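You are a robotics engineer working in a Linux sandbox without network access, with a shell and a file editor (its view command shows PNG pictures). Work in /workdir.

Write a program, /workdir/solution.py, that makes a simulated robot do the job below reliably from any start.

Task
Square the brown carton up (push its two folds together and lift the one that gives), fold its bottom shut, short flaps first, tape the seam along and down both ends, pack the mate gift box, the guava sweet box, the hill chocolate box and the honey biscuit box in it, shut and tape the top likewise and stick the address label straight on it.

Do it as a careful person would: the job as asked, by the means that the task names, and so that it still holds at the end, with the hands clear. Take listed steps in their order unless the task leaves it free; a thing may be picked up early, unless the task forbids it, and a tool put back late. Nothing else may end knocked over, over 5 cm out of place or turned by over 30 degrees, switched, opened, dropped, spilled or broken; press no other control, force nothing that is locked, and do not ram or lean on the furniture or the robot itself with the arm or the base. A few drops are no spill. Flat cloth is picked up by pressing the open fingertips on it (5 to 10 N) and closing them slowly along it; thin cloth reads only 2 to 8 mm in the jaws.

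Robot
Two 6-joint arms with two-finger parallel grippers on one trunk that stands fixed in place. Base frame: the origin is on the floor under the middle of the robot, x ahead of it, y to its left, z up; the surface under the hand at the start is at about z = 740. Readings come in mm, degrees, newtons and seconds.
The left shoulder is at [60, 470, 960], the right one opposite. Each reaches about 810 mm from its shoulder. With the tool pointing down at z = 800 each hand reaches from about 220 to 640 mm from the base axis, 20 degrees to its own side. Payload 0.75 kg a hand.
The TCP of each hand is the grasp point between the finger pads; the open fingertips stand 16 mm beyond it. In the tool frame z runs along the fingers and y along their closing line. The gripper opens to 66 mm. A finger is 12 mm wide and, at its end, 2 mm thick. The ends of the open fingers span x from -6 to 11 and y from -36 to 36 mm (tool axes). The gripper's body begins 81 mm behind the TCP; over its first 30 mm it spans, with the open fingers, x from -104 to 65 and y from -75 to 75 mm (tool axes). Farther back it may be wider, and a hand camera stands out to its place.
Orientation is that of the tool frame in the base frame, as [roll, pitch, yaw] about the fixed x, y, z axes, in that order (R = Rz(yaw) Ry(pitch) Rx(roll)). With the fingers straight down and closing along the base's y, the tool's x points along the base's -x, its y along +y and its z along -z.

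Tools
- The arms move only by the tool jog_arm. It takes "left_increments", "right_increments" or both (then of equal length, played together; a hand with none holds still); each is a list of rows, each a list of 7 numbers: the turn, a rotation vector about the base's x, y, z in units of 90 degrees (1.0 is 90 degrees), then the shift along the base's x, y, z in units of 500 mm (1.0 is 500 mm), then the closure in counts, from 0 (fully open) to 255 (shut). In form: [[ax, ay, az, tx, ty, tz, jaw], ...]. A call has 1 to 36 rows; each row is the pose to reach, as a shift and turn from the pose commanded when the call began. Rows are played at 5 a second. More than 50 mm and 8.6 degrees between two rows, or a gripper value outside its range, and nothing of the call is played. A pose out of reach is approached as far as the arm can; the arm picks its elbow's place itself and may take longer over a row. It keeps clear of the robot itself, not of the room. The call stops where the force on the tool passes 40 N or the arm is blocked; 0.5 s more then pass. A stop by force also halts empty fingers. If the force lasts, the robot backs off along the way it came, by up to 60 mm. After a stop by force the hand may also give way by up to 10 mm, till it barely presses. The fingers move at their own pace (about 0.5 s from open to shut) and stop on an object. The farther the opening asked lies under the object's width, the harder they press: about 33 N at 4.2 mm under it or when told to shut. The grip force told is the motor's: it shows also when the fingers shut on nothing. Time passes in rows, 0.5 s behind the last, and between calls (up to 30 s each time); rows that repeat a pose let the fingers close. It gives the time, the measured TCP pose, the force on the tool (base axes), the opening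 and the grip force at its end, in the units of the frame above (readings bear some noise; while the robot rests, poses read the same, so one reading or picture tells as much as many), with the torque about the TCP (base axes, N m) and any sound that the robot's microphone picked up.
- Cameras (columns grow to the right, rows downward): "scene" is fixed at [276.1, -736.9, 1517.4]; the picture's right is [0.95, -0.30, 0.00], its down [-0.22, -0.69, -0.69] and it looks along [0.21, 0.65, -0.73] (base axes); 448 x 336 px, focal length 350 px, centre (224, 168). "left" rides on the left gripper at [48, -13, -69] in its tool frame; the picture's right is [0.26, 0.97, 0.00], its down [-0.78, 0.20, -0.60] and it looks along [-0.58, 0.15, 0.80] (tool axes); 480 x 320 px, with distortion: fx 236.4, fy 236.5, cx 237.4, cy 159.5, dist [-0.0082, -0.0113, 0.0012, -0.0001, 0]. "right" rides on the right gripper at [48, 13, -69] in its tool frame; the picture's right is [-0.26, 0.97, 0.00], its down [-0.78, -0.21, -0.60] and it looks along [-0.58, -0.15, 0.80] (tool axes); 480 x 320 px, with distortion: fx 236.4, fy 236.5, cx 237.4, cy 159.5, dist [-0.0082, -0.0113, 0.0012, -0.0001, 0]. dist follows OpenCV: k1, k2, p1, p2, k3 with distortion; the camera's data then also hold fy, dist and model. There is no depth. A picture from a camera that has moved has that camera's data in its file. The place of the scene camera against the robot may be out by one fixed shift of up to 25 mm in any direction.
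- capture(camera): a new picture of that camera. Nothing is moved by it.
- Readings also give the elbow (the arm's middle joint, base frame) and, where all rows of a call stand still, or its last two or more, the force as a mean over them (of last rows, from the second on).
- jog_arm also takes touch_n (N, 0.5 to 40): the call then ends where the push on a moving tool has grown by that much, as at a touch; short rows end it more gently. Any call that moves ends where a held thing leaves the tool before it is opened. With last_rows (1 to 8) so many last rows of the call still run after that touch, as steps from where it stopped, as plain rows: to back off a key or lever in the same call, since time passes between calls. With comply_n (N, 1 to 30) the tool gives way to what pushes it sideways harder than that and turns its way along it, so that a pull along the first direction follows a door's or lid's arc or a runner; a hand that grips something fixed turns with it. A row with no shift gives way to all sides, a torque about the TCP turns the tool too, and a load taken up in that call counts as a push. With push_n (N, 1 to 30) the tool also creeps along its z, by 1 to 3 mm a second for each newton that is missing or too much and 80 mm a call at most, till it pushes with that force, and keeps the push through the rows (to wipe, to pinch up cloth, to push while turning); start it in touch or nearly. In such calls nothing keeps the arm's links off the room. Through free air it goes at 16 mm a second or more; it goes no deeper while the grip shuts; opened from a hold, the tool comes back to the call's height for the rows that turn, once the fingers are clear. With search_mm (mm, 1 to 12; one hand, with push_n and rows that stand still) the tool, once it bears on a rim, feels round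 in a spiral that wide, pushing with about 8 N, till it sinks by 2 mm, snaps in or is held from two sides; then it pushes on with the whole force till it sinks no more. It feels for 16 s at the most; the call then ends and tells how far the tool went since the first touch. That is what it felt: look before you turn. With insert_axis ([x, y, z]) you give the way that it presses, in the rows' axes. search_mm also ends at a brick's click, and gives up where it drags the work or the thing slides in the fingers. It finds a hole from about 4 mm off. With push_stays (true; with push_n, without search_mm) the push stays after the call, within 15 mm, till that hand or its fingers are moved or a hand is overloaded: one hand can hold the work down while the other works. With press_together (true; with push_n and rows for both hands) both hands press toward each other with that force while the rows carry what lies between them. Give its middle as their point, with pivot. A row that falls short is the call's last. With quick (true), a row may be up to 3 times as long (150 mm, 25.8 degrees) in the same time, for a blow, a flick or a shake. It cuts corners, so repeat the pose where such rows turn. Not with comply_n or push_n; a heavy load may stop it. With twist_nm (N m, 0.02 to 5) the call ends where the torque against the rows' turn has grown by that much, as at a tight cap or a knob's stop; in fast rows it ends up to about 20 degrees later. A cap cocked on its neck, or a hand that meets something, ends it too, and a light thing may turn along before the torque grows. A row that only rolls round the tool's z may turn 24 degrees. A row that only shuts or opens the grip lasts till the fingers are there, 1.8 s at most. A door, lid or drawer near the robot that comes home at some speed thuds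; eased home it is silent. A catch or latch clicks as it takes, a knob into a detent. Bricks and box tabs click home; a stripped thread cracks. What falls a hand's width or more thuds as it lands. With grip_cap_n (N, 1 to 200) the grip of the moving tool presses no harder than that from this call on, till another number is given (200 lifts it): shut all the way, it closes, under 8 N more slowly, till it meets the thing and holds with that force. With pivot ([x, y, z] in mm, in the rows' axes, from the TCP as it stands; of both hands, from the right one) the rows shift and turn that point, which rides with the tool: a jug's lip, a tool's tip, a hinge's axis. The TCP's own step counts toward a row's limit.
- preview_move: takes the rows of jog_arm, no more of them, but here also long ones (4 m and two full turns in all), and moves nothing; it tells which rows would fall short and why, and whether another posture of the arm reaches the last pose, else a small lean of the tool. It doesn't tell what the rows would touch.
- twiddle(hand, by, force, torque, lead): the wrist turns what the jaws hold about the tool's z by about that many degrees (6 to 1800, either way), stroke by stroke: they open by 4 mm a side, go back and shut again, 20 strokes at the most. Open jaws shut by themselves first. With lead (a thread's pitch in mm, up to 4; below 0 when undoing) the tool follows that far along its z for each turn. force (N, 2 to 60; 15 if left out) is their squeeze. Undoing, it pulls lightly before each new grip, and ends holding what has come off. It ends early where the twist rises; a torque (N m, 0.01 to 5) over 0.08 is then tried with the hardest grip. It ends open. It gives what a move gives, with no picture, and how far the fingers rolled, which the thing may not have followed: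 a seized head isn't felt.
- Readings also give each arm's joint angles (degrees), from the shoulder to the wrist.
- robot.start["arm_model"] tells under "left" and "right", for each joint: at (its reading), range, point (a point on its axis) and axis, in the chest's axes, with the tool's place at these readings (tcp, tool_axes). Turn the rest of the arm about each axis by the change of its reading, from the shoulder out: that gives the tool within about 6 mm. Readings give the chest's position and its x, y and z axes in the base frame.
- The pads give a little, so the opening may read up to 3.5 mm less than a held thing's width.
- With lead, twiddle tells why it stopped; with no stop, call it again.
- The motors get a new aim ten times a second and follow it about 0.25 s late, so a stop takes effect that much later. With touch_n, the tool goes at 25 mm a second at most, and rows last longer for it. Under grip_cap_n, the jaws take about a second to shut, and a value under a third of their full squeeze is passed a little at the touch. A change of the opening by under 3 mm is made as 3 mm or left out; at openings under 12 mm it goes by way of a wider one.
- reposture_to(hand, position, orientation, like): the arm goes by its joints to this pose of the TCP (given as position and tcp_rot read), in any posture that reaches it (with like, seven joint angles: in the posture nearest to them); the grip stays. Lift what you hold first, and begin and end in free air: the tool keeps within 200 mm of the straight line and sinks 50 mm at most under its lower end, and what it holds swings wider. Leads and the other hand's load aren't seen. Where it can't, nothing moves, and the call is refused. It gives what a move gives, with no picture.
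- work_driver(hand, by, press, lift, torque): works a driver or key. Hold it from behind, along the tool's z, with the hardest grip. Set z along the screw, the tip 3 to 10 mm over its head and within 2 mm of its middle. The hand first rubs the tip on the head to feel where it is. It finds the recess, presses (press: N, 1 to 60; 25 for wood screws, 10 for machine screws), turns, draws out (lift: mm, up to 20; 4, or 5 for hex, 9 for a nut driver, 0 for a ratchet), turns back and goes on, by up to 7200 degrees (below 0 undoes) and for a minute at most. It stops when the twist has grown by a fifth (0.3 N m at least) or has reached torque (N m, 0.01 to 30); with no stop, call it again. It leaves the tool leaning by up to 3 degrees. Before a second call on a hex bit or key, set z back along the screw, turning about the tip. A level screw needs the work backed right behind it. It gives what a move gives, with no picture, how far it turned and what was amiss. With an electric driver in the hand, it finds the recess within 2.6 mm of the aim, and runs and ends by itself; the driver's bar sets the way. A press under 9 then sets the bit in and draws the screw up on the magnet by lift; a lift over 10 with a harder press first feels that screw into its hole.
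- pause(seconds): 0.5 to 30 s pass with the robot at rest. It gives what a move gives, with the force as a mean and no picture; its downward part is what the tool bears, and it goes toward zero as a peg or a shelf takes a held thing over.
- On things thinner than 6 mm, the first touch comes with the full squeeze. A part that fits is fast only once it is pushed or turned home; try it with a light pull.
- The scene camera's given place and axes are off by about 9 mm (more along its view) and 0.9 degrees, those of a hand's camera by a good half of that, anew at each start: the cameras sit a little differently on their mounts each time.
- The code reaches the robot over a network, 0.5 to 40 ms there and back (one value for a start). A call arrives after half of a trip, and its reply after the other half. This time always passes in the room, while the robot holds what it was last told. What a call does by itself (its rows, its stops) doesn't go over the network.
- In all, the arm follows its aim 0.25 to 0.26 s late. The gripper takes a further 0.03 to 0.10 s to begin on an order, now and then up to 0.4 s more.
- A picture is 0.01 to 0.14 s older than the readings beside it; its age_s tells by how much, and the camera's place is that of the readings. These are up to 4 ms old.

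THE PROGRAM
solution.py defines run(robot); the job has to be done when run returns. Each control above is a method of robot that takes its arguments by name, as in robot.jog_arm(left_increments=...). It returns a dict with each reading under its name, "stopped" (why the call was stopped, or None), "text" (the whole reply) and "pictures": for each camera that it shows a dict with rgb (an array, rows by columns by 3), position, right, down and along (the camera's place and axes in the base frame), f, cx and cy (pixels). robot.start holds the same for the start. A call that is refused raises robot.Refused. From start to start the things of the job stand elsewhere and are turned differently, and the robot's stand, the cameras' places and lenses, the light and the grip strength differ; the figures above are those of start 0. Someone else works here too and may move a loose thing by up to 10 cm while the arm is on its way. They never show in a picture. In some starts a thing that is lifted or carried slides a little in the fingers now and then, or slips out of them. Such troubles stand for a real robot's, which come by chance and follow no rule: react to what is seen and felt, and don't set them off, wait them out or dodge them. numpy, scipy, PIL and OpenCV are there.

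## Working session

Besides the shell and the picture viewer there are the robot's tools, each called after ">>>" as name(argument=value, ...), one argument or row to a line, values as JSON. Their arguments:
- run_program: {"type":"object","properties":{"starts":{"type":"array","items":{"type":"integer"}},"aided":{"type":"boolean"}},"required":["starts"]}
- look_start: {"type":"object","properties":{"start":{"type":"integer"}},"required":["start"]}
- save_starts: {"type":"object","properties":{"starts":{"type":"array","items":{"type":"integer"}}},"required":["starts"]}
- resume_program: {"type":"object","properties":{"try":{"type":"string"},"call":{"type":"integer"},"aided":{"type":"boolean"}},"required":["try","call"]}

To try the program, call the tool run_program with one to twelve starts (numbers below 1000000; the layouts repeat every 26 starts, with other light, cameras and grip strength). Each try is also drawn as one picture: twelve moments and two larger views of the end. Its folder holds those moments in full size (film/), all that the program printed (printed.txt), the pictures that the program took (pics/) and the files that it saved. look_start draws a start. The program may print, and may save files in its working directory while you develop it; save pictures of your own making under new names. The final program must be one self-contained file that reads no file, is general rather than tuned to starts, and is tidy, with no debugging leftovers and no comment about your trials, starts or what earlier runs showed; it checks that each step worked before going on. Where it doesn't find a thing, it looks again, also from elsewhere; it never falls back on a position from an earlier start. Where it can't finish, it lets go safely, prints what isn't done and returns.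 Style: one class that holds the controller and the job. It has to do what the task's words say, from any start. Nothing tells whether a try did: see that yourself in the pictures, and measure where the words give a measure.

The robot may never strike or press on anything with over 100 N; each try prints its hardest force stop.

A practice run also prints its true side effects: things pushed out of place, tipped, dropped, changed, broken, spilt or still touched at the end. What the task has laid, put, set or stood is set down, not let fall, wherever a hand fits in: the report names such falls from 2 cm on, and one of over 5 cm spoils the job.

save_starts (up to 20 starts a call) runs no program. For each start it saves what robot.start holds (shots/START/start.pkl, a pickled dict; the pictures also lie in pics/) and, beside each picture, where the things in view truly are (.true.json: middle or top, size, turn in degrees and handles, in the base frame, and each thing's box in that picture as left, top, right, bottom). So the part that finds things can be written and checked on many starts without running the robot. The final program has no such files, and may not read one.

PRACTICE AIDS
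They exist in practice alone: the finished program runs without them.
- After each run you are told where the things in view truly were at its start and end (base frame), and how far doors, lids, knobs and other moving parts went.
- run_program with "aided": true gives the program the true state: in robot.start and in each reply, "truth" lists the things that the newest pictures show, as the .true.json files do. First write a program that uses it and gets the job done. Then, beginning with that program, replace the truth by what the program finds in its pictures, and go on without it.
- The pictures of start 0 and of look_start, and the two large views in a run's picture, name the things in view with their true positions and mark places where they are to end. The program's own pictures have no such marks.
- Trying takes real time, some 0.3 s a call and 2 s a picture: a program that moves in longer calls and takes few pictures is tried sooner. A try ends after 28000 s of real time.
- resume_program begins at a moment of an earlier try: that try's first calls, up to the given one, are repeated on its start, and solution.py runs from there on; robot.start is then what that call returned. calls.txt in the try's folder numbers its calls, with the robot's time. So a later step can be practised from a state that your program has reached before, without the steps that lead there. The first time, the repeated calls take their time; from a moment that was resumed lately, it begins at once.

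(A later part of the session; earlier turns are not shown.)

>>> run_program(
  starts=[99,101,102,104,105,109,110],
  aided=true,
)

```text
start 99: the program ran to its end; ended at 280 s after 185 calls; force stops 0; side effects: none; picture: runs/130_start99/film.png
truly, at the start (base frame, mm): brown carton middle [349.0, -123.0, 742.0], turned -89.0 degrees; mate gift box middle [322.0, 70.0, 760.0], turned -12.0 degrees; brown carton inside top [304.0, -123.0, 828.0], turned -89.0 degrees; guava sweet box middle [327.0, 191.0, 757.0], turned 104.0 degrees; hill chocolate box middle [450.0, 109.0, 753.0], turned -105.0 degrees; honey biscuit box middle [475.0, 276.0, 760.0], turned -139.0 degrees; address label middle [623.0, 36.0, 815.0], turned -91.0 degrees; brown carton left wall middle [348.0, -88.0, 749.0], turned to 2.0 degrees (shut 90.0, open 0.0); brown carton left top flap middle [438.0, -86.0, 749.0], turned to 0.0 degrees (shut 90.0, open 0.0); brown carton front top flap middle [443.0, -121.0, 742.0], turned to 0.0 degrees (shut 90.0, open 0.0); brown carton back wall middle [351.0, -293.0, 752.0], turned to 178.0 degrees (shut 90.0, open 0.0); brown carton left bottom flap middle [258.0, -89.0, 749.0], turned to 0.0 degrees (shut 90.0, open 0.0); brown carton front bottom flap middle [255.0, -124.0, 742.0], turned to 0.0 degrees (shut 90.0, open 0.0); brown carton back top flap middle [445.0, -291.0, 752.0], turned to 0.0 degrees (shut 90.0, open 0.0); brown carton back bottom flap middle [258.0, -294.0, 752.0], turned to 0.0 degrees (shut 90.0, open 0.0); label feeder middle [649.0, 36.0, 777.0], turned -91.0 degrees
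truly, at the end (base frame, mm): brown carton middle [405.0, -23.0, 876.0], turned 158.0 degrees; mate gift box middle [347.0, 325.0, 760.0], turned -91.0 degrees; brown carton inside top [372.0, -103.0, 921.0], turned 158.0 degrees; guava sweet box middle [314.0, 172.0, 757.0], turned 89.0 degrees; hill chocolate box middle [475.0, 142.0, 753.0], turned -16.0 degrees; honey biscuit box middle [475.0, 276.0, 760.0], turned -139.0 degrees; address label middle [623.0, 36.0, 815.0], turned -91.0 degrees; brown carton back bottom flap middle [346.0, -149.0, 954.0], turned to 51.4 degrees (shut 90.0, open 0.0); brown carton back wall middle [333.0, -181.0, 876.0], turned to 92.1 degrees (shut 90.0, open 0.0); brown carton front bottom flap middle [392.0, -53.0, 954.0], turned to 50.8 degrees (shut 90.0, open 0.0); brown carton left bottom flap middle [443.0, -130.0, 924.0], turned to 88.8 degrees (shut 90.0, open 0.0); brown carton right bottom flap middle [296.0, -73.0, 924.0], turned to 88.8 degrees (shut 90.0, open 0.0); brown carton left wall middle [482.0, -148.0, 876.0], turned to 87.9 degrees (shut 90.0, open 0.0); brown carton right wall middle [257.0, -55.0, 876.0], turned to 87.9 degrees (shut 90.0, open 0.0); brown carton back top flap middle [333.0, -180.0, 783.0], turned to 0.9 degrees (shut 90.0, open 0.0); brown carton front top flap middle [405.0, -23.0, 783.0], turned to 0.9 degrees (shut 90.0, open 0.0)
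truly, parts that move: brown carton left wall turns from 90 (shut) to 0 (open) degrees: 2 at the start, 2 to 135 on the way, 87.9 at the end; brown carton left top flap turns from 90 (shut) to 0 (open) degrees: 0 at the start, 0 to 0 on the way, 0 at the end; brown carton front top flap turns from 90 (shut) to 0 (open) degrees: 0 at the start, -1.2 to 1.4 on the way, 0.9 at the end; brown carton back wall turns from 90 (shut) to 0 (open) degrees: 178 at the start, 45 to 178 on the way, 92.1 at the end; brown carton left bottom flap turns from 90 (shut) to 0 (open) degrees: 0 at the start, 0 to 103.7 on the way, 88.8 at the end; brown carton front bottom flap turns from 90 (shut) to 0 (open) degrees: 0 at the start, -4.7 to 89.8 on the way, 50.8 at the end; brown carton back top flap turns from 90 (shut) to 0 (open) degrees: 0 at the start, -1.8 to 8.2 on the way, 0.9 at the end; brown carton back bottom flap turns from 90 (shut) to 0 (open) degrees: 0 at the start, -4.2 to 90.3 on the way, 51.4 at the end
== step 0 find the things: call 0, sim 0, wall 0
== step 1 make room: call 15, sim 11, wall 41
== step 2 square the carton up: call 53, sim 61, wall 171
== step 3 stand it up: call 96, sim 120, wall 358
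== step 4 fold the short bottom flaps: call 107, sim 141, wall 429
== step 5 fold the long bottom flaps: call 120, sim 158, wall 497
== end: call 130, sim 183, wall 600 {'jog_arm': 542, 'capture': 34}
seen -1.7 +0:v136 90/90 True | +6:v141 90/90 True | +9:v146 90/90 True | +12:v151 90/90 True | +15:v156 90/89 True | +18:v161 90/90 True
after [374.5 -68.9  59.7] [88.  88.  48.1 50.7]
back [366.2 -92.2  65.1] [372. -90.  67.]
shoved [ 428.8 -119.7   53. ] -0.5558031192890884 [88.  88.  49.2 49.1] front [475.0, -61.0, 876.0] 144.0 90 bac
back [375.  -93.5  67.6] -0.5896078374331299 [88.  88.  48.6 50.5] front [405.0, -23.0, 876.0] 158.0 90 bac
== done: call 185

start 101: the program ran to its end; ended at 284 s after 177 calls; force stops 0; side effects: none; picture: runs/130_start101/film.png
truly, at the start (base frame, mm): brown carton middle [286.0, -71.0, 742.0], turned -85.0 degrees; mate gift box middle [299.0, 113.0, 760.0], turned 177.0 degrees; brown carton inside top [242.0, -75.0, 828.0], turned -85.0 degrees; hill chocolate box middle [423.0, 95.0, 753.0], turned -1.0 degrees; honey biscuit box middle [454.0, 224.0, 760.0], turned -25.0 degrees; address label middle [614.0, 117.0, 815.0], turned -106.0 degrees; brown carton left top flap middle [373.0, -29.0, 749.0], turned to 0.0 degrees (shut 90.0, open 0.0); brown carton left wall middle [283.0, -36.0, 749.0], turned to 2.0 degrees (shut 90.0, open 0.0); brown carton front top flap middle [380.0, -63.0, 742.0], turned to 0.0 degrees (shut 90.0, open 0.0); brown carton left bottom flap middle [194.0, -44.0, 749.0], turned to 0.0 degrees (shut 90.0, open 0.0); brown carton front bottom flap middle [193.0, -79.0, 742.0], turned to 0.0 degrees (shut 90.0, open 0.0); brown carton back top flap middle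 [394.0, -232.0, 752.0], turned to 0.0 degrees (shut 90.0, open 0.0); brown carton back wall middle [300.0, -240.0, 752.0], turned to 178.0 degrees (shut 90.0, open 0.0); brown carton back bottom flap middle [207.0, -248.0, 752.0], turned to 0.0 degrees (shut 90.0, open 0.0); label feeder middle [639.0, 110.0, 777.0], turned -106.0 degrees
truly, at the end (base frame, mm): brown carton middle [437.0, -38.0, 876.0], turned 157.0 degrees; guava sweet box middle [255.0, 266.0, 757.0], turned 22.0 degrees; hill chocolate box middle [392.0, 235.0, 753.0], turned 30.0 degrees; honey biscuit box middle [528.0, 197.0, 760.0], turned -23.0 degrees; address label middle [614.0, 117.0, 815.0], turned -106.0 degrees; brown carton back bottom flap middle [381.0, -167.0, 955.0], turned to 50.4 degrees (shut 90.0, open 0.0); brown carton back wall middle [368.0, -198.0, 876.0], turned to 90.1 degrees (shut 90.0, open 0.0); brown carton left bottom flap middle [475.0, -149.0, 925.0], turned to 87.3 degrees (shut 90.0, open 0.0); brown carton front bottom flap middle [424.0, -69.0, 955.0], turned to 50.4 degrees (shut 90.0, open 0.0); brown carton right bottom flap middle [330.0, -87.0, 925.0], turned to 87.3 degrees (shut 90.0, open 0.0); brown carton right wall middle [290.0, -70.0, 876.0], turned to 89.9 degrees (shut 90.0, open 0.0); brown carton back top flap middle [369.0, -197.0, 783.0], turned to 1.0 degrees (shut 90.0, open 0.0); red tape gun middle [441.0, -521.0, 769.0], turned 5.0 degrees; brown carton left top flap middle [514.0, -166.0, 787.0], turned to -0.0 degrees (shut 90.0, open 0.0); brown carton front top flap middle [436.0, -39.0, 783.0], turned to 0.8 degrees (shut 90.0, open 0.0); brown carton right top flap middle [290.0, -70.0, 787.0], turned to -0.0 degrees (shut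 90.0, open 0.0)
truly, parts that move: brown carton left top flap turns from 90 (shut) to 0 (open) degrees: 0 at the start, 0 to 0 on the way, -0 at the end; brown carton left wall turns from 90 (shut) to 0 (open) degrees: 2 at the start, 2 to 135 on the way, 89.9 at the end; brown carton front top flap turns from 90 (shut) to 0 (open) degrees: 0 at the start, -0.7 to 2.1 on the way, 0.8 at the end; brown carton left bottom flap turns from 90 (shut) to 0 (open) degrees: 0 at the start, -0.4 to 105.7 on the way, 87.3 at the end; brown carton front bottom flap turns from 90 (shut) to 0 (open) degrees: 0 at the start, -3.9 to 90.1 on the way, 50.4 at the end; brown carton back top flap turns from 90 (shut) to 0 (open) degrees: 0 at the start, -1.3 to 8.8 on the way, 1 at the end; brown carton back wall turns from 90 (shut) to 0 (open) degrees: 178 at the start, 45 to 178 on the way, 90.1 at the end; brown carton back bottom flap turns from 90 (shut) to 0 (open) degrees: 0 at the start, -3.3 to 90.2 on the way, 50.4 at the end
== step 0 find the things: call 0, sim 0, wall 0
== step 1 make room: call 15, sim 11, wall 48
== step 2 square the carton up: call 42, sim 56, wall 161
== step 3 stand it up: call 87, sim 120, wall 369
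== step 4 fold the short bottom flaps: call 98, sim 142, wall 443
== step 5 fold the long bottom flaps: call 111, sim 159, wall 511
== end: call 122, sim 186, wall 617 {'jog_arm': 552, 'capture': 35}
seen -2.4 +0:v128 90/90 True | +6:v133 90/90 True | +9:v138 90/90 True | +12:v143 90/90 True | +15:v148 90/90 True | +18:v153 90/90 True
after [373.9 -72.4  60.5] [88.  88.  48.8 50. ]
back [365.8 -93.2  64.8] [372. -90.  67.]
shoved [ 410.8 -114.7   75.4] 2.539757688645346 [88.  88.  49.4 49.9] front [431.0, -40.0, 876.0] 165.0 90 bac
back [ 406.3 -108.6   66.5] 1.9473538663785563 [88.  88.  49.3 49.4] front [437.0, -38.0, 876.0] 157.0 90 bac
== done: call 177

start 102: the program ran to its end; ended at 241 s after 153 calls; force stops 0; side effects: none; picture: runs/130_start102/film.png
truly, at the start (base frame, mm): brown carton middle [335.0, -102.0, 742.0], turned -87.0 degrees; mate gift box middle [271.0, 113.0, 760.0], turned 0.0 degrees; brown carton inside top [290.0, -104.0, 828.0], turned -87.0 degrees; guava sweet box middle [335.0, 355.0, 757.0], turned -62.0 degrees; hill chocolate box middle [397.0, 147.0, 753.0], turned -112.0 degrees; honey biscuit box middle [459.0, 270.0, 760.0], turned 76.0 degrees; address label middle [607.0, 130.0, 815.0], turned -91.0 degrees; brown carton left bottom flap middle [243.0, -71.0, 749.0], turned to 0.0 degrees (shut 90.0, open 0.0); brown carton left wall middle [333.0, -67.0, 749.0], turned to 2.0 degrees (shut 90.0, open 0.0); brown carton front bottom flap middle [241.0, -106.0, 742.0], turned to 0.0 degrees (shut 90.0, open 0.0); brown carton left top flap middle [423.0, -62.0, 749.0], turned to 0.0 degrees (shut 90.0, open 0.0); brown carton front top flap middle [429.0, -97.0, 742.0], turned to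 0.0 degrees (shut 90.0, open 0.0); brown carton back bottom flap middle [250.0, -276.0, 752.0], turned to 0.0 degrees (shut 90.0, open 0.0); brown carton back wall middle [343.0, -271.0, 752.0], turned to 178.0 degrees (shut 90.0, open 0.0); brown carton back top flap middle [437.0, -267.0, 752.0], turned to 0.0 degrees (shut 90.0, open 0.0); label feeder middle [633.0, 129.0, 777.0], turned -91.0 degrees
truly, at the end (base frame, mm): brown carton middle [400.0, -11.0, 876.0], turned 158.0 degrees; mate gift box middle [490.0, 156.0, 760.0], turned 0.0 degrees; guava sweet box middle [335.0, 355.0, 757.0], turned -62.0 degrees; hill chocolate box middle [316.0, 212.0, 753.0], turned -16.0 degrees; honey biscuit box middle [459.0, 270.0, 760.0], turned 76.0 degrees; address label middle [607.0, 130.0, 815.0], turned -91.0 degrees; brown carton back bottom flap middle [343.0, -139.0, 954.0], turned to 51.1 degrees (shut 90.0, open 0.0); brown carton back wall middle [330.0, -170.0, 876.0], turned to 92.1 degrees (shut 90.0, open 0.0); brown carton front bottom flap middle [388.0, -43.0, 954.0], turned to 51.2 degrees (shut 90.0, open 0.0); brown carton left bottom flap middle [439.0, -119.0, 924.0], turned to 88.8 degrees (shut 90.0, open 0.0); brown carton right bottom flap middle [292.0, -63.0, 924.0], turned to 88.8 degrees (shut 90.0, open 0.0); brown carton right wall middle [252.0, -46.0, 876.0], turned to 87.9 degrees (shut 90.0, open 0.0); brown carton left wall middle [478.0, -136.0, 876.0], turned to 87.9 degrees (shut 90.0, open 0.0); brown carton back top flap middle [331.0, -169.0, 783.0], turned to 1.1 degrees (shut 90.0, open 0.0); brown carton front top flap middle [400.0, -12.0, 783.0], turned to 0.8 degrees (shut 90.0, open 0.0); brown carton right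 top flap middle [252.0, -45.0, 787.0], turned to 0.0 degrees (shut 90.0, open 0.0)
truly, parts that move: brown carton left bottom flap turns from 90 (shut) to 0 (open) degrees: 0 at the start, -0.1 to 97.5 on the way, 88.8 at the end; brown carton left wall turns from 90 (shut) to 0 (open) degrees: 2 at the start, 2 to 135 on the way, 87.9 at the end; brown carton front bottom flap turns from 90 (shut) to 0 (open) degrees: 0 at the start, -4.3 to 90.2 on the way, 51.2 at the end; brown carton left top flap turns from 90 (shut) to 0 (open) degrees: 0 at the start, 0 to 0 on the way, -0 at the end; brown carton front top flap turns from 90 (shut) to 0 (open) degrees: 0 at the start, 0 to 1.4 on the way, 0.8 at the end; brown carton back bottom flap turns from 90 (shut) to 0 (open) degrees: 0 at the start, -4.5 to 90.2 on the way, 51.1 at the end; brown carton back wall turns from 90 (shut) to 0 (open) degrees: 178 at the start, 45 to 178 on the way, 92.1 at the end; brown carton back top flap turns from 90 (shut) to 0 (open) degrees: 0 at the start, -0.7 to 3.7 on the way, 1.1 at the end
== step 0 find the things: call 0, sim 0, wall 0
== step 1 make room: call 15, sim 11, wall 48
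== step 2 square the carton up: call 36, sim 44, wall 129
== step 3 stand it up: call 70, sim 93, wall 290
== step 4 fold the short bottom flaps: call 82, sim 115, wall 359
== step 5 fold the long bottom flaps: call 95, sim 131, wall 422
== end: call 105, sim 157, wall 519 {'jog_arm': 467, 'capture': 28}
seen 7.6 +0:v111 90/90 True | +6:v116 90/90 True | +9:v121 90/90 True | +12:v126 90/90 True | +15:v131 90/90 True | +18:v136 90/90 True
after [371.3 -74.8  61.2] [88.  88.  51.8 52.4]
back [371.3 -74.8  61.2] [372. -90.  67.]
shoved [ 430.3 -108.5   50.8] -1.4315482573394511 [86.8 88.  52.1 49.1] front [480.0, -34.0, 876.0] 142.0 90 bac
back [370.7 -98.   67.7] -2.647101662032155 [86.8 88.  51.6 50.7] front [400.0, -11.0, 876.0] 158.0 90 bac
== done: call 153

start 104: the program ran to its end; ended at 262 s after 167 calls; force stops 0; side effects: none; picture: runs/130_start104/film.png
truly, at the start (base frame, mm): brown carton middle [420.0, -165.0, 742.0], turned -90.0 degrees; mate gift box middle [330.0, 25.0, 760.0], turned 0.0 degrees; brown carton inside top [375.0, -165.0, 828.0], turned -90.0 degrees; guava sweet box middle [326.0, 167.0, 757.0], turned 131.0 degrees; hill chocolate box middle [481.0, 93.0, 753.0], turned -162.0 degrees; honey biscuit box middle [497.0, 194.0, 760.0], turned -89.0 degrees; address label middle [590.0, 80.0, 815.0], turned -90.0 degrees; brown carton left wall middle [420.0, -130.0, 749.0], turned to 2.0 degrees (shut 90.0, open 0.0); brown carton left bottom flap middle [330.0, -130.0, 749.0], turned to 0.0 degrees (shut 90.0, open 0.0); brown carton front bottom flap middle [326.0, -165.0, 742.0], turned to 0.0 degrees (shut 90.0, open 0.0); brown carton left top flap middle [510.0, -130.0, 749.0], turned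 to 0.0 degrees (shut 90.0, open 0.0); brown carton front top flap middle [514.0, -165.0, 742.0], turned to 0.0 degrees (shut 90.0, open 0.0); brown carton back wall middle [420.0, -335.0, 752.0], turned to 178.0 degrees (shut 90.0, open 0.0); brown carton back bottom flap middle [326.0, -335.0, 752.0], turned to 0.0 degrees (shut 90.0, open 0.0); brown carton back top flap middle [514.0, -335.0, 752.0], turned to 0.0 degrees (shut 90.0, open 0.0); brown carton right wall middle [420.0, -370.0, 745.0], turned to 2.0 degrees (shut 90.0, open 0.0)
truly, at the end (base frame, mm): brown carton middle [452.0, -36.0, 876.0], turned 157.0 degrees; mate gift box middle [587.0, 257.0, 760.0], turned 106.0 degrees; guava sweet box middle [319.0, 166.0, 757.0], turned 75.0 degrees; hill chocolate box middle [344.0, 270.0, 753.0], turned -15.0 degrees; honey biscuit box middle [497.0, 194.0, 760.0], turned -89.0 degrees; address label middle [590.0, 80.0, 815.0], turned -90.0 degrees; brown carton back bottom flap middle [392.0, -163.0, 954.0], turned to 51.2 degrees (shut 90.0, open 0.0); brown carton back wall middle [379.0, -194.0, 876.0], turned to 92.2 degrees (shut 90.0, open 0.0); brown carton left bottom flap middle [489.0, -144.0, 924.0], turned to 88.8 degrees (shut 90.0, open 0.0); brown carton right bottom flap middle [343.0, -86.0, 924.0], turned to 88.9 degrees (shut 90.0, open 0.0); brown carton front bottom flap middle [439.0, -67.0, 954.0], turned to 50.7 degrees (shut 90.0, open 0.0); brown carton left wall middle [528.0, -162.0, 876.0], turned to 87.8 degrees (shut 90.0, open 0.0); brown carton right wall middle [303.0, -68.0, 876.0], turned to 87.8 degrees (shut 90.0, open 0.0); brown carton back top flap middle [379.0, -193.0, 783.0], turned to 1.0 degrees (shut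 90.0, open 0.0); brown carton left top flap middle [525.0, -161.0, 787.0], turned to 3.7 degrees (shut 90.0, open 0.0); brown carton right top flap middle [303.0, -67.0, 787.0], turned to -0.0 degrees (shut 90.0, open 0.0)
truly, parts that move: brown carton left wall turns from 90 (shut) to 0 (open) degrees: 2 at the start, 2 to 135 on the way, 87.8 at the end; brown carton left bottom flap turns from 90 (shut) to 0 (open) degrees: 0 at the start, 0 to 98.2 on the way, 88.8 at the end; brown carton front bottom flap turns from 90 (shut) to 0 (open) degrees: 0 at the start, -3.2 to 90.3 on the way, 50.7 at the end; brown carton left top flap turns from 90 (shut) to 0 (open) degrees: 0 at the start, 0 to 3.7 on the way, 3.7 at the end; brown carton front top flap turns from 90 (shut) to 0 (open) degrees: 0 at the start, -0.6 to 1.5 on the way, 0.7 at the end; brown carton back wall turns from 90 (shut) to 0 (open) degrees: 178 at the start, 45 to 178 on the way, 92.2 at the end; brown carton back bottom flap turns from 90 (shut) to 0 (open) degrees: 0 at the start, -2.8 to 90.3 on the way, 51.2 at the end; brown carton back top flap turns from 90 (shut) to 0 (open) degrees: 0 at the start, -11.1 to 2.3 on the way, 1 at the end
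== step 0 find the things: call 0, sim 0, wall 0
== step 1 make room: call 15, sim 11, wall 48
== step 2 square the carton up: call 43, sim 56, wall 165
== step 3 stand it up: call 77, sim 104, wall 330
== step 4 fold the short bottom flaps: call 88, sim 124, wall 395
== step 5 fold the long bottom flaps: call 101, sim 141, wall 460
== end: call 112, sim 167, wall 562 {'jog_arm': 508, 'capture': 28}
seen -2.1 +0:v118 90/90 True | +6:v123 90/90 True | +9:v128 90/90 True | +12:v133 90/90 True | +15:v138 90/90 True | +18:v143 90/90 True
after [376.1 -74.5  59.6] [88.  88.  50.9 51.5]
back [376.5 -99.3  66. ] [372. -90.  67.]
shoved [ 426.1 -125.8   77. ] -1.0054980229112005 [88.  88.  51.6 51.2] front [449.0, -42.0, 876.0] 167.0 90 bac
back [ 413.8 -114.7   66.8] -0.9552541819709847 [88.  88.  51.3 50.8] front [452.0, -36.0, 876.0] 157.0 90 bac
== done: call 167

start 105: the program ran to its end; ended at 260 s after 166 calls; force stops 0; side effects: none; picture: runs/130_start105/film.png
truly, at the start (base frame, mm): brown carton middle [329.0, -183.0, 742.0], turned -99.0 degrees; mate gift box middle [477.0, 21.0, 760.0], turned -14.0 degrees; brown carton inside top [284.0, -176.0, 828.0], turned -99.0 degrees; guava sweet box middle [274.0, 159.0, 757.0], turned 28.0 degrees; hill chocolate box middle [513.0, 188.0, 753.0], turned 13.0 degrees; honey biscuit box middle [391.0, 173.0, 760.0], turned -62.0 degrees; address label middle [603.0, 21.0, 815.0], turned -103.0 degrees; brown carton front top flap middle [421.0, -197.0, 742.0], turned to 0.0 degrees (shut 90.0, open 0.0); brown carton left top flap middle [423.0, -162.0, 749.0], turned to 0.0 degrees (shut 90.0, open 0.0); brown carton back top flap middle [396.0, -365.0, 752.0], turned to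 0.0 degrees (shut 90.0, open 0.0); brown carton left wall middle [334.0, -148.0, 749.0], turned to 2.0 degrees (shut 90.0, open 0.0); brown carton back wall middle [303.0, -351.0, 752.0], turned to 178.0 degrees (shut 90.0, open 0.0); brown carton front bottom flap middle [236.0, -169.0, 742.0], turned to 0.0 degrees (shut 90.0, open 0.0); brown carton left bottom flap middle [245.0, -134.0, 749.0], turned to 0.0 degrees (shut 90.0, open 0.0); brown carton back bottom flap middle [210.0, -336.0, 752.0], turned to 0.0 degrees (shut 90.0, open 0.0); label feeder middle [628.0, 15.0, 777.0], turned -103.0 degrees
truly, at the end (base frame, mm): brown carton middle [408.0, -15.0, 876.0], turned 159.0 degrees; mate gift box middle [331.0, 302.0, 760.0], turned -120.0 degrees; guava sweet box middle [274.0, 159.0, 757.0], turned 28.0 degrees; hill chocolate box middle [495.0, 163.0, 753.0], turned 90.0 degrees; honey biscuit box middle [405.0, 209.0, 760.0], turned -90.0 degrees; address label middle [603.0, 21.0, 815.0], turned -103.0 degrees; brown carton back bottom flap middle [351.0, -145.0, 956.0], turned to 48.2 degrees (shut 90.0, open 0.0); brown carton back wall middle [339.0, -175.0, 876.0], turned to 91.9 degrees (shut 90.0, open 0.0); brown carton front bottom flap middle [397.0, -42.0, 960.0], turned to 41.3 degrees (shut 90.0, open 0.0); brown carton left bottom flap middle [447.0, -123.0, 924.0], turned to 88.5 degrees (shut 90.0, open 0.0); brown carton right bottom flap middle [300.0, -68.0, 924.0], turned to 88.7 degrees (shut 90.0, open 0.0); brown carton left wall middle [487.0, -140.0, 876.0], turned to 88.1 degrees (shut 90.0, open 0.0); brown carton right wall middle [260.0, -51.0, 876.0], turned to 88.1 degrees (shut 90.0, open 0.0); brown carton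 back top flap middle [340.0, -174.0, 783.0], turned to 0.9 degrees (shut 90.0, open 0.0); brown carton front top flap middle [408.0, -16.0, 783.0], turned to 0.1 degrees (shut 90.0, open 0.0); brown carton left top flap middle [487.0, -140.0, 787.0], turned to -0.0 degrees (shut 90.0, open 0.0)
truly, parts that move: brown carton front top flap turns from 90 (shut) to 0 (open) degrees: 0 at the start, -0.6 to 1.7 on the way, 0.1 at the end; brown carton left top flap turns from 90 (shut) to 0 (open) degrees: 0 at the start, 0 to 0 on the way, -0 at the end; brown carton back top flap turns from 90 (shut) to 0 (open) degrees: 0 at the start, -1.2 to 6.5 on the way, 0.9 at the end; brown carton left wall turns from 90 (shut) to 0 (open) degrees: 2 at the start, 2 to 135 on the way, 88.1 at the end; brown carton back wall turns from 90 (shut) to 0 (open) degrees: 178 at the start, 45 to 178 on the way, 91.9 at the end; brown carton front bottom flap turns from 90 (shut) to 0 (open) degrees: 0 at the start, -5.3 to 89.5 on the way, 41.3 at the end; brown carton left bottom flap turns from 90 (shut) to 0 (open) degrees: 0 at the start, -0.2 to 103.1 on the way, 88.5 at the end; brown carton back bottom flap turns from 90 (shut) to 0 (open) degrees: 0 at the start, -5.6 to 90 on the way, 48.2 at the end
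== step 0 find the things: call 0, sim 0, wall 0
== step 1 make room: call 15, sim 10, wall 43
== step 2 square the carton up: call 51, sim 68, wall 187
== step 3 stand it up: call 93, sim 126, wall 378
== step 4 fold the short bottom flaps: call 103, sim 147, wall 449
== step 5 fold the long bottom flaps: call 116, sim 163, wall 514
== end: call 126, sim 189, wall 618 {'jog_arm': 558, 'capture': 37}
seen -0.8 +0:v132 90/90 True | +6:v137 90/88 True | +9:v142 49/48 False
after [376.7 -94.2  56.6] [88.  88.  41.5 47.7]
back [ 382.9 -100.3   67.1] [372. -90.  67.]
shoved [ 447.9 -127.1   55.1] -1.441102781939522 [88.  88.  41.7 47.4] front [497.0, -57.0, 876.0] 146.0 90 bac
back [372.6 -95.   67.9] -1.1863085767022206 [88.  88.  41.6 47.8] front [408.0, -15.0, 876.0] 159.0 90 bac
== done: call 166

start 109: the program ran to its end; ended at 242 s after 147 calls; force stops 0; side effects: none; picture: runs/130_start109/film.png
truly, at the start (base frame, mm): brown carton middle [379.0, -136.0, 742.0], turned -87.0 degrees; mate gift box middle [461.0, 54.0, 760.0], turned 5.0 degrees; brown carton inside top [335.0, -138.0, 828.0], turned -87.0 degrees; guava sweet box middle [477.0, 296.0, 757.0], turned -6.0 degrees; hill chocolate box middle [331.0, 128.0, 753.0], turned 149.0 degrees; honey biscuit box middle [307.0, 262.0, 760.0], turned 112.0 degrees; address label middle [641.0, 112.0, 815.0], turned -60.0 degrees; brown carton left wall middle [378.0, -101.0, 749.0], turned to 2.0 degrees (shut 90.0, open 0.0); brown carton left bottom flap middle [288.0, -105.0, 749.0], turned to 0.0 degrees (shut 90.0, open 0.0); brown carton front bottom flap middle [286.0, -140.0, 742.0], turned to 0.0 degrees (shut 90.0, open 0.0); brown carton left top flap middle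 [468.0, -97.0, 749.0], turned to 0.0 degrees (shut 90.0, open 0.0); brown carton front top flap middle [473.0, -132.0, 742.0], turned to 0.0 degrees (shut 90.0, open 0.0); brown carton back wall middle [387.0, -306.0, 752.0], turned to 178.0 degrees (shut 90.0, open 0.0); brown carton back bottom flap middle [293.0, -310.0, 752.0], turned to 0.0 degrees (shut 90.0, open 0.0); brown carton back top flap middle [481.0, -302.0, 752.0], turned to 0.0 degrees (shut 90.0, open 0.0); label feeder middle [663.0, 125.0, 777.0], turned -60.0 degrees
truly, at the end (base frame, mm): brown carton middle [454.0, -29.0, 876.0], turned 159.0 degrees; mate gift box middle [331.0, 380.0, 760.0], turned 151.0 degrees; guava sweet box middle [477.0, 296.0, 757.0], turned -6.0 degrees; hill chocolate box middle [440.0, 171.0, 753.0], turned 106.0 degrees; honey biscuit box middle [307.0, 262.0, 760.0], turned 112.0 degrees; address label middle [641.0, 112.0, 815.0], turned -60.0 degrees; brown carton back bottom flap middle [399.0, -158.0, 954.0], turned to 51.1 degrees (shut 90.0, open 0.0); brown carton back wall middle [387.0, -189.0, 876.0], turned to 92.1 degrees (shut 90.0, open 0.0); brown carton right bottom flap middle [346.0, -82.0, 924.0], turned to 88.8 degrees (shut 90.0, open 0.0); brown carton left bottom flap middle [495.0, -136.0, 924.0], turned to 88.8 degrees (shut 90.0, open 0.0); brown carton front bottom flap middle [442.0, -60.0, 954.0], turned to 50.8 degrees (shut 90.0, open 0.0); brown carton right wall middle [307.0, -66.0, 876.0], turned to 87.9 degrees (shut 90.0, open 0.0); brown carton back top flap middle [387.0, -189.0, 783.0], turned to 0.9 degrees (shut 90.0, open 0.0); brown carton right top flap middle [307.0, -66.0, 787.0], turned to -0.0 degrees (shut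 90.0, open 0.0); brown carton left top flap middle [534.0, -152.0, 787.0], turned to 0.0 degrees (shut 90.0, open 0.0); brown carton front top flap middle [454.0, -29.0, 783.0], turned to 0.6 degrees (shut 90.0, open 0.0)
truly, parts that move: brown carton left wall turns from 90 (shut) to 0 (open) degrees: 2 at the start, 2 to 135 on the way, 87.9 at the end; brown carton left bottom flap turns from 90 (shut) to 0 (open) degrees: 0 at the start, 0 to 104.1 on the way, 88.8 at the end; brown carton front bottom flap turns from 90 (shut) to 0 (open) degrees: 0 at the start, -3.4 to 90 on the way, 50.8 at the end; brown carton left top flap turns from 90 (shut) to 0 (open) degrees: 0 at the start, 0 to 0 on the way, 0 at the end; brown carton front top flap turns from 90 (shut) to 0 (open) degrees: 0 at the start, -0.6 to 2 on the way, 0.6 at the end; brown carton back wall turns from 90 (shut) to 0 (open) degrees: 178 at the start, 45 to 178 on the way, 92.1 at the end; brown carton back bottom flap turns from 90 (shut) to 0 (open) degrees: 0 at the start, -3.4 to 90 on the way, 51.1 at the end; brown carton back top flap turns from 90 (shut) to 0 (open) degrees: 0 at the start, -0.9 to 6.4 on the way, 0.9 at the end
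== step 0 find the things: call 0, sim 0, wall 0
== step 1 make room: call 15, sim 11, wall 44
== step 2 square the carton up: call 33, sim 42, wall 123
== step 3 stand it up: call 58, sim 79, wall 245
== step 4 fold the short bottom flaps: call 69, sim 100, wall 311
== step 5 fold the long bottom flaps: call 82, sim 117, wall 375
== end: call 92, sim 143, wall 477 {'jog_arm': 428, 'capture': 29}
seen 2.8 +0:v98 90/90 True | +6:v103 90/90 True | +9:v108 90/90 True | +12:v113 90/90 True | +15:v118 90/90 True | +18:v123 90/90 True
after [372.6 -72.3  58.7] [88.  88.  50.3 50.4]
back [366.8 -95.4  65.5] [372. -90.  67.]
shoved [ 428.1 -123.7   67.1] -1.3450948943154568 [88.  88.  51.2 49.7] front [456.0, -36.0, 876.0] 158.0 90 bac
back [ 427.  -117.    68.3] -0.6447885111004553 [88.  88.  51.1 49.7] front [454.0, -29.0, 876.0] 159.0 90 bac
== done: call 147

start 110: the program ran to its end; ended at 144 s after 133 calls; force stops 26, the hardest at 55 N; side effects: parcel label is still touched; picture: runs/130_start110/film.png
truly, at the start (base frame, mm): brown carton middle [370.0, -215.0, 742.0], turned -90.0 degrees; mate gift box middle [280.0, -25.0, 760.0], turned 0.0 degrees; brown carton inside top [325.0, -215.0, 828.0], turned -90.0 degrees; guava sweet box middle [307.0, 71.0, 757.0], turned -127.0 degrees; hill chocolate box middle [415.0, -25.0, 753.0], turned 0.0 degrees; honey biscuit box middle [456.0, 152.0, 760.0], turned 101.0 degrees; address label middle [540.0, 30.0, 815.0], turned -90.0 degrees; brown carton back wall middle [370.0, -385.0, 752.0], turned to 178.0 degrees (shut 90.0, open 0.0); brown carton back bottom flap middle [276.0, -385.0, 752.0], turned to 0.0 degrees (shut 90.0, open 0.0); brown carton back top flap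 middle [464.0, -385.0, 752.0], turned to 0.0 degrees (shut 90.0, open 0.0); brown carton left wall middle [370.0, -180.0, 749.0], turned to 2.0 degrees (shut 90.0, open 0.0); brown carton front bottom flap middle [276.0, -215.0, 742.0], turned to 0.0 degrees (shut 90.0, open 0.0); brown carton front top flap middle [464.0, -215.0, 742.0], turned to 0.0 degrees (shut 90.0, open 0.0); brown carton left bottom flap middle [280.0, -180.0, 749.0], turned to 0.0 degrees (shut 90.0, open 0.0); brown carton left top flap middle [460.0, -180.0, 749.0], turned to 0.0 degrees (shut 90.0, open 0.0); label feeder middle [566.0, 30.0, 777.0], turned -90.0 degrees
truly, at the end (base frame, mm): brown carton middle [370.0, -215.0, 742.0], turned -90.0 degrees; mate gift box middle [350.0, 302.0, 760.0], turned 90.0 degrees; brown carton inside top [325.0, -215.0, 828.0], turned -90.0 degrees; guava sweet box middle [349.0, 167.0, 757.0], turned -90.0 degrees; hill chocolate box middle [544.0, 181.0, 753.0], turned 105.0 degrees; honey biscuit box middle [458.0, 71.0, 760.0], turned 103.0 degrees; address label middle [541.0, 30.0, 815.0], turned -90.0 degrees; label feeder middle [567.0, 30.0, 777.0], turned -90.0 degrees; brown carton left top flap middle [460.0, -180.0, 749.0], turned to 0.0 degrees (shut 90.0, open 0.0); brown carton left wall middle [370.0, -180.0, 749.0], turned to 2.0 degrees (shut 90.0, open 0.0); brown carton front top flap middle [464.0, -215.0, 742.0], turned to 0.0 degrees (shut 90.0, open 0.0); brown carton left bottom flap middle [280.0, -180.0, 749.0], turned to 0.0 degrees (shut 90.0, open 0.0); brown carton front bottom flap middle [276.0, -215.0, 742.0], turned to 0.0 degrees (shut 90.0, open 0.0); brown carton back wall middle [370.0, -385.0, 752.0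], turned to 178.0 degrees (shut 90.0, open 0.0); brown carton back bottom flap middle [276.0, -385.0, 752.0], turned to 0.0 degrees (shut 90.0, open 0.0); brown carton back top flap middle [464.0, -385.0, 752.0], turned to 0.0 degrees (shut 90.0, open 0.0)
truly, parts that move: brown carton back wall turns from 90 (shut) to 0 (open) degrees: 178 at the start, 178 to 178 on the way, 178 at the end; brown carton back bottom flap turns from 90 (shut) to 0 (open) degrees: 0 at the start, 0 to 0 on the way, 0 at the end; brown carton back top flap turns from 90 (shut) to 0 (open) degrees: 0 at the start, 0 to 0 on the way, 0 at the end; brown carton left wall turns from 90 (shut) to 0 (open) degrees: 2 at the start, 2 to 2 on the way, 2 at the end; brown carton front bottom flap turns from 90 (shut) to 0 (open) degrees: 0 at the start, 0 to 0 on the way, 0 at the end; brown carton front top flap turns from 90 (shut) to 0 (open) degrees: 0 at the start, 0 to 0 on the way, 0 at the end; brown carton left bottom flap turns from 90 (shut) to 0 (open) degrees: 0 at the start, 0 to 0 on the way, 0 at the end; brown carton left top flap turns from 90 (shut) to 0 (open) degrees: 0 at the start, 0 to 0 on the way, 0 at the end
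== step 0 find the things: call 0, sim 0, wall 0
== step 1 make room: call 15, sim 11, wall 47
== step 2 square the carton up: call 42, sim 54, wall 156
FAILED at call 131 x',12:'address'}.get(k); say('== step %d %s: call %d, sim %.0f, wall %.0f'%(k,steps[k][0],link.n,j.now['time_s'],time.time()-t0)); steps[k][1]()
                                                                                                                                                                                 ~~~~~~~~~~~^^
  File "/workdir/job.py", line 1231, in square_up
    self.place_flat()
    ~~~~~~~~~~~~~~~^^
  File "/workdir/job.py", line 1139, in place_flat
    if self.make_room():
       ~~~~~~~~~~~~~~^^
  File "/workdir/job.py", line 1045, in make_room
    raise RuntimeError('a box is in the way and cannot be moved')
RuntimeError: a box is in the way and cannot be moved

FAILED at call 132 kdir/devrun.py", line 98, in guarded
    try: f(); say('== done: call',j.robot.n)
         ~^^
  File "solution.py", line 26, in <lambda>
    guarded(j,lambda:(probe(j),shove(j)))
                      ~~~~~^^^
  File "solution.py", line 4, in probe
    c=j.carton; j.travel({LEFT:[j.along_seam()]}); view=j.look(LEFT)
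                                ~~~~~~~~~~~~^^
  File "/workdir/job.py", line 1657, in along_seam
    middle, along, across = self.frame()
                            ~~~~~~~~~~^^
  File "/workdir/job.py", line 1299, in frame
    x, y, yaw = self.carton.place if place is None else place
                ^^^^^^^^^^^^^^^^^
AttributeError: 'NoneType' object has no attribute 'place'
```

```bash
cd /workdir; cp job_128.py solution.py
```

```text
(no output)
```

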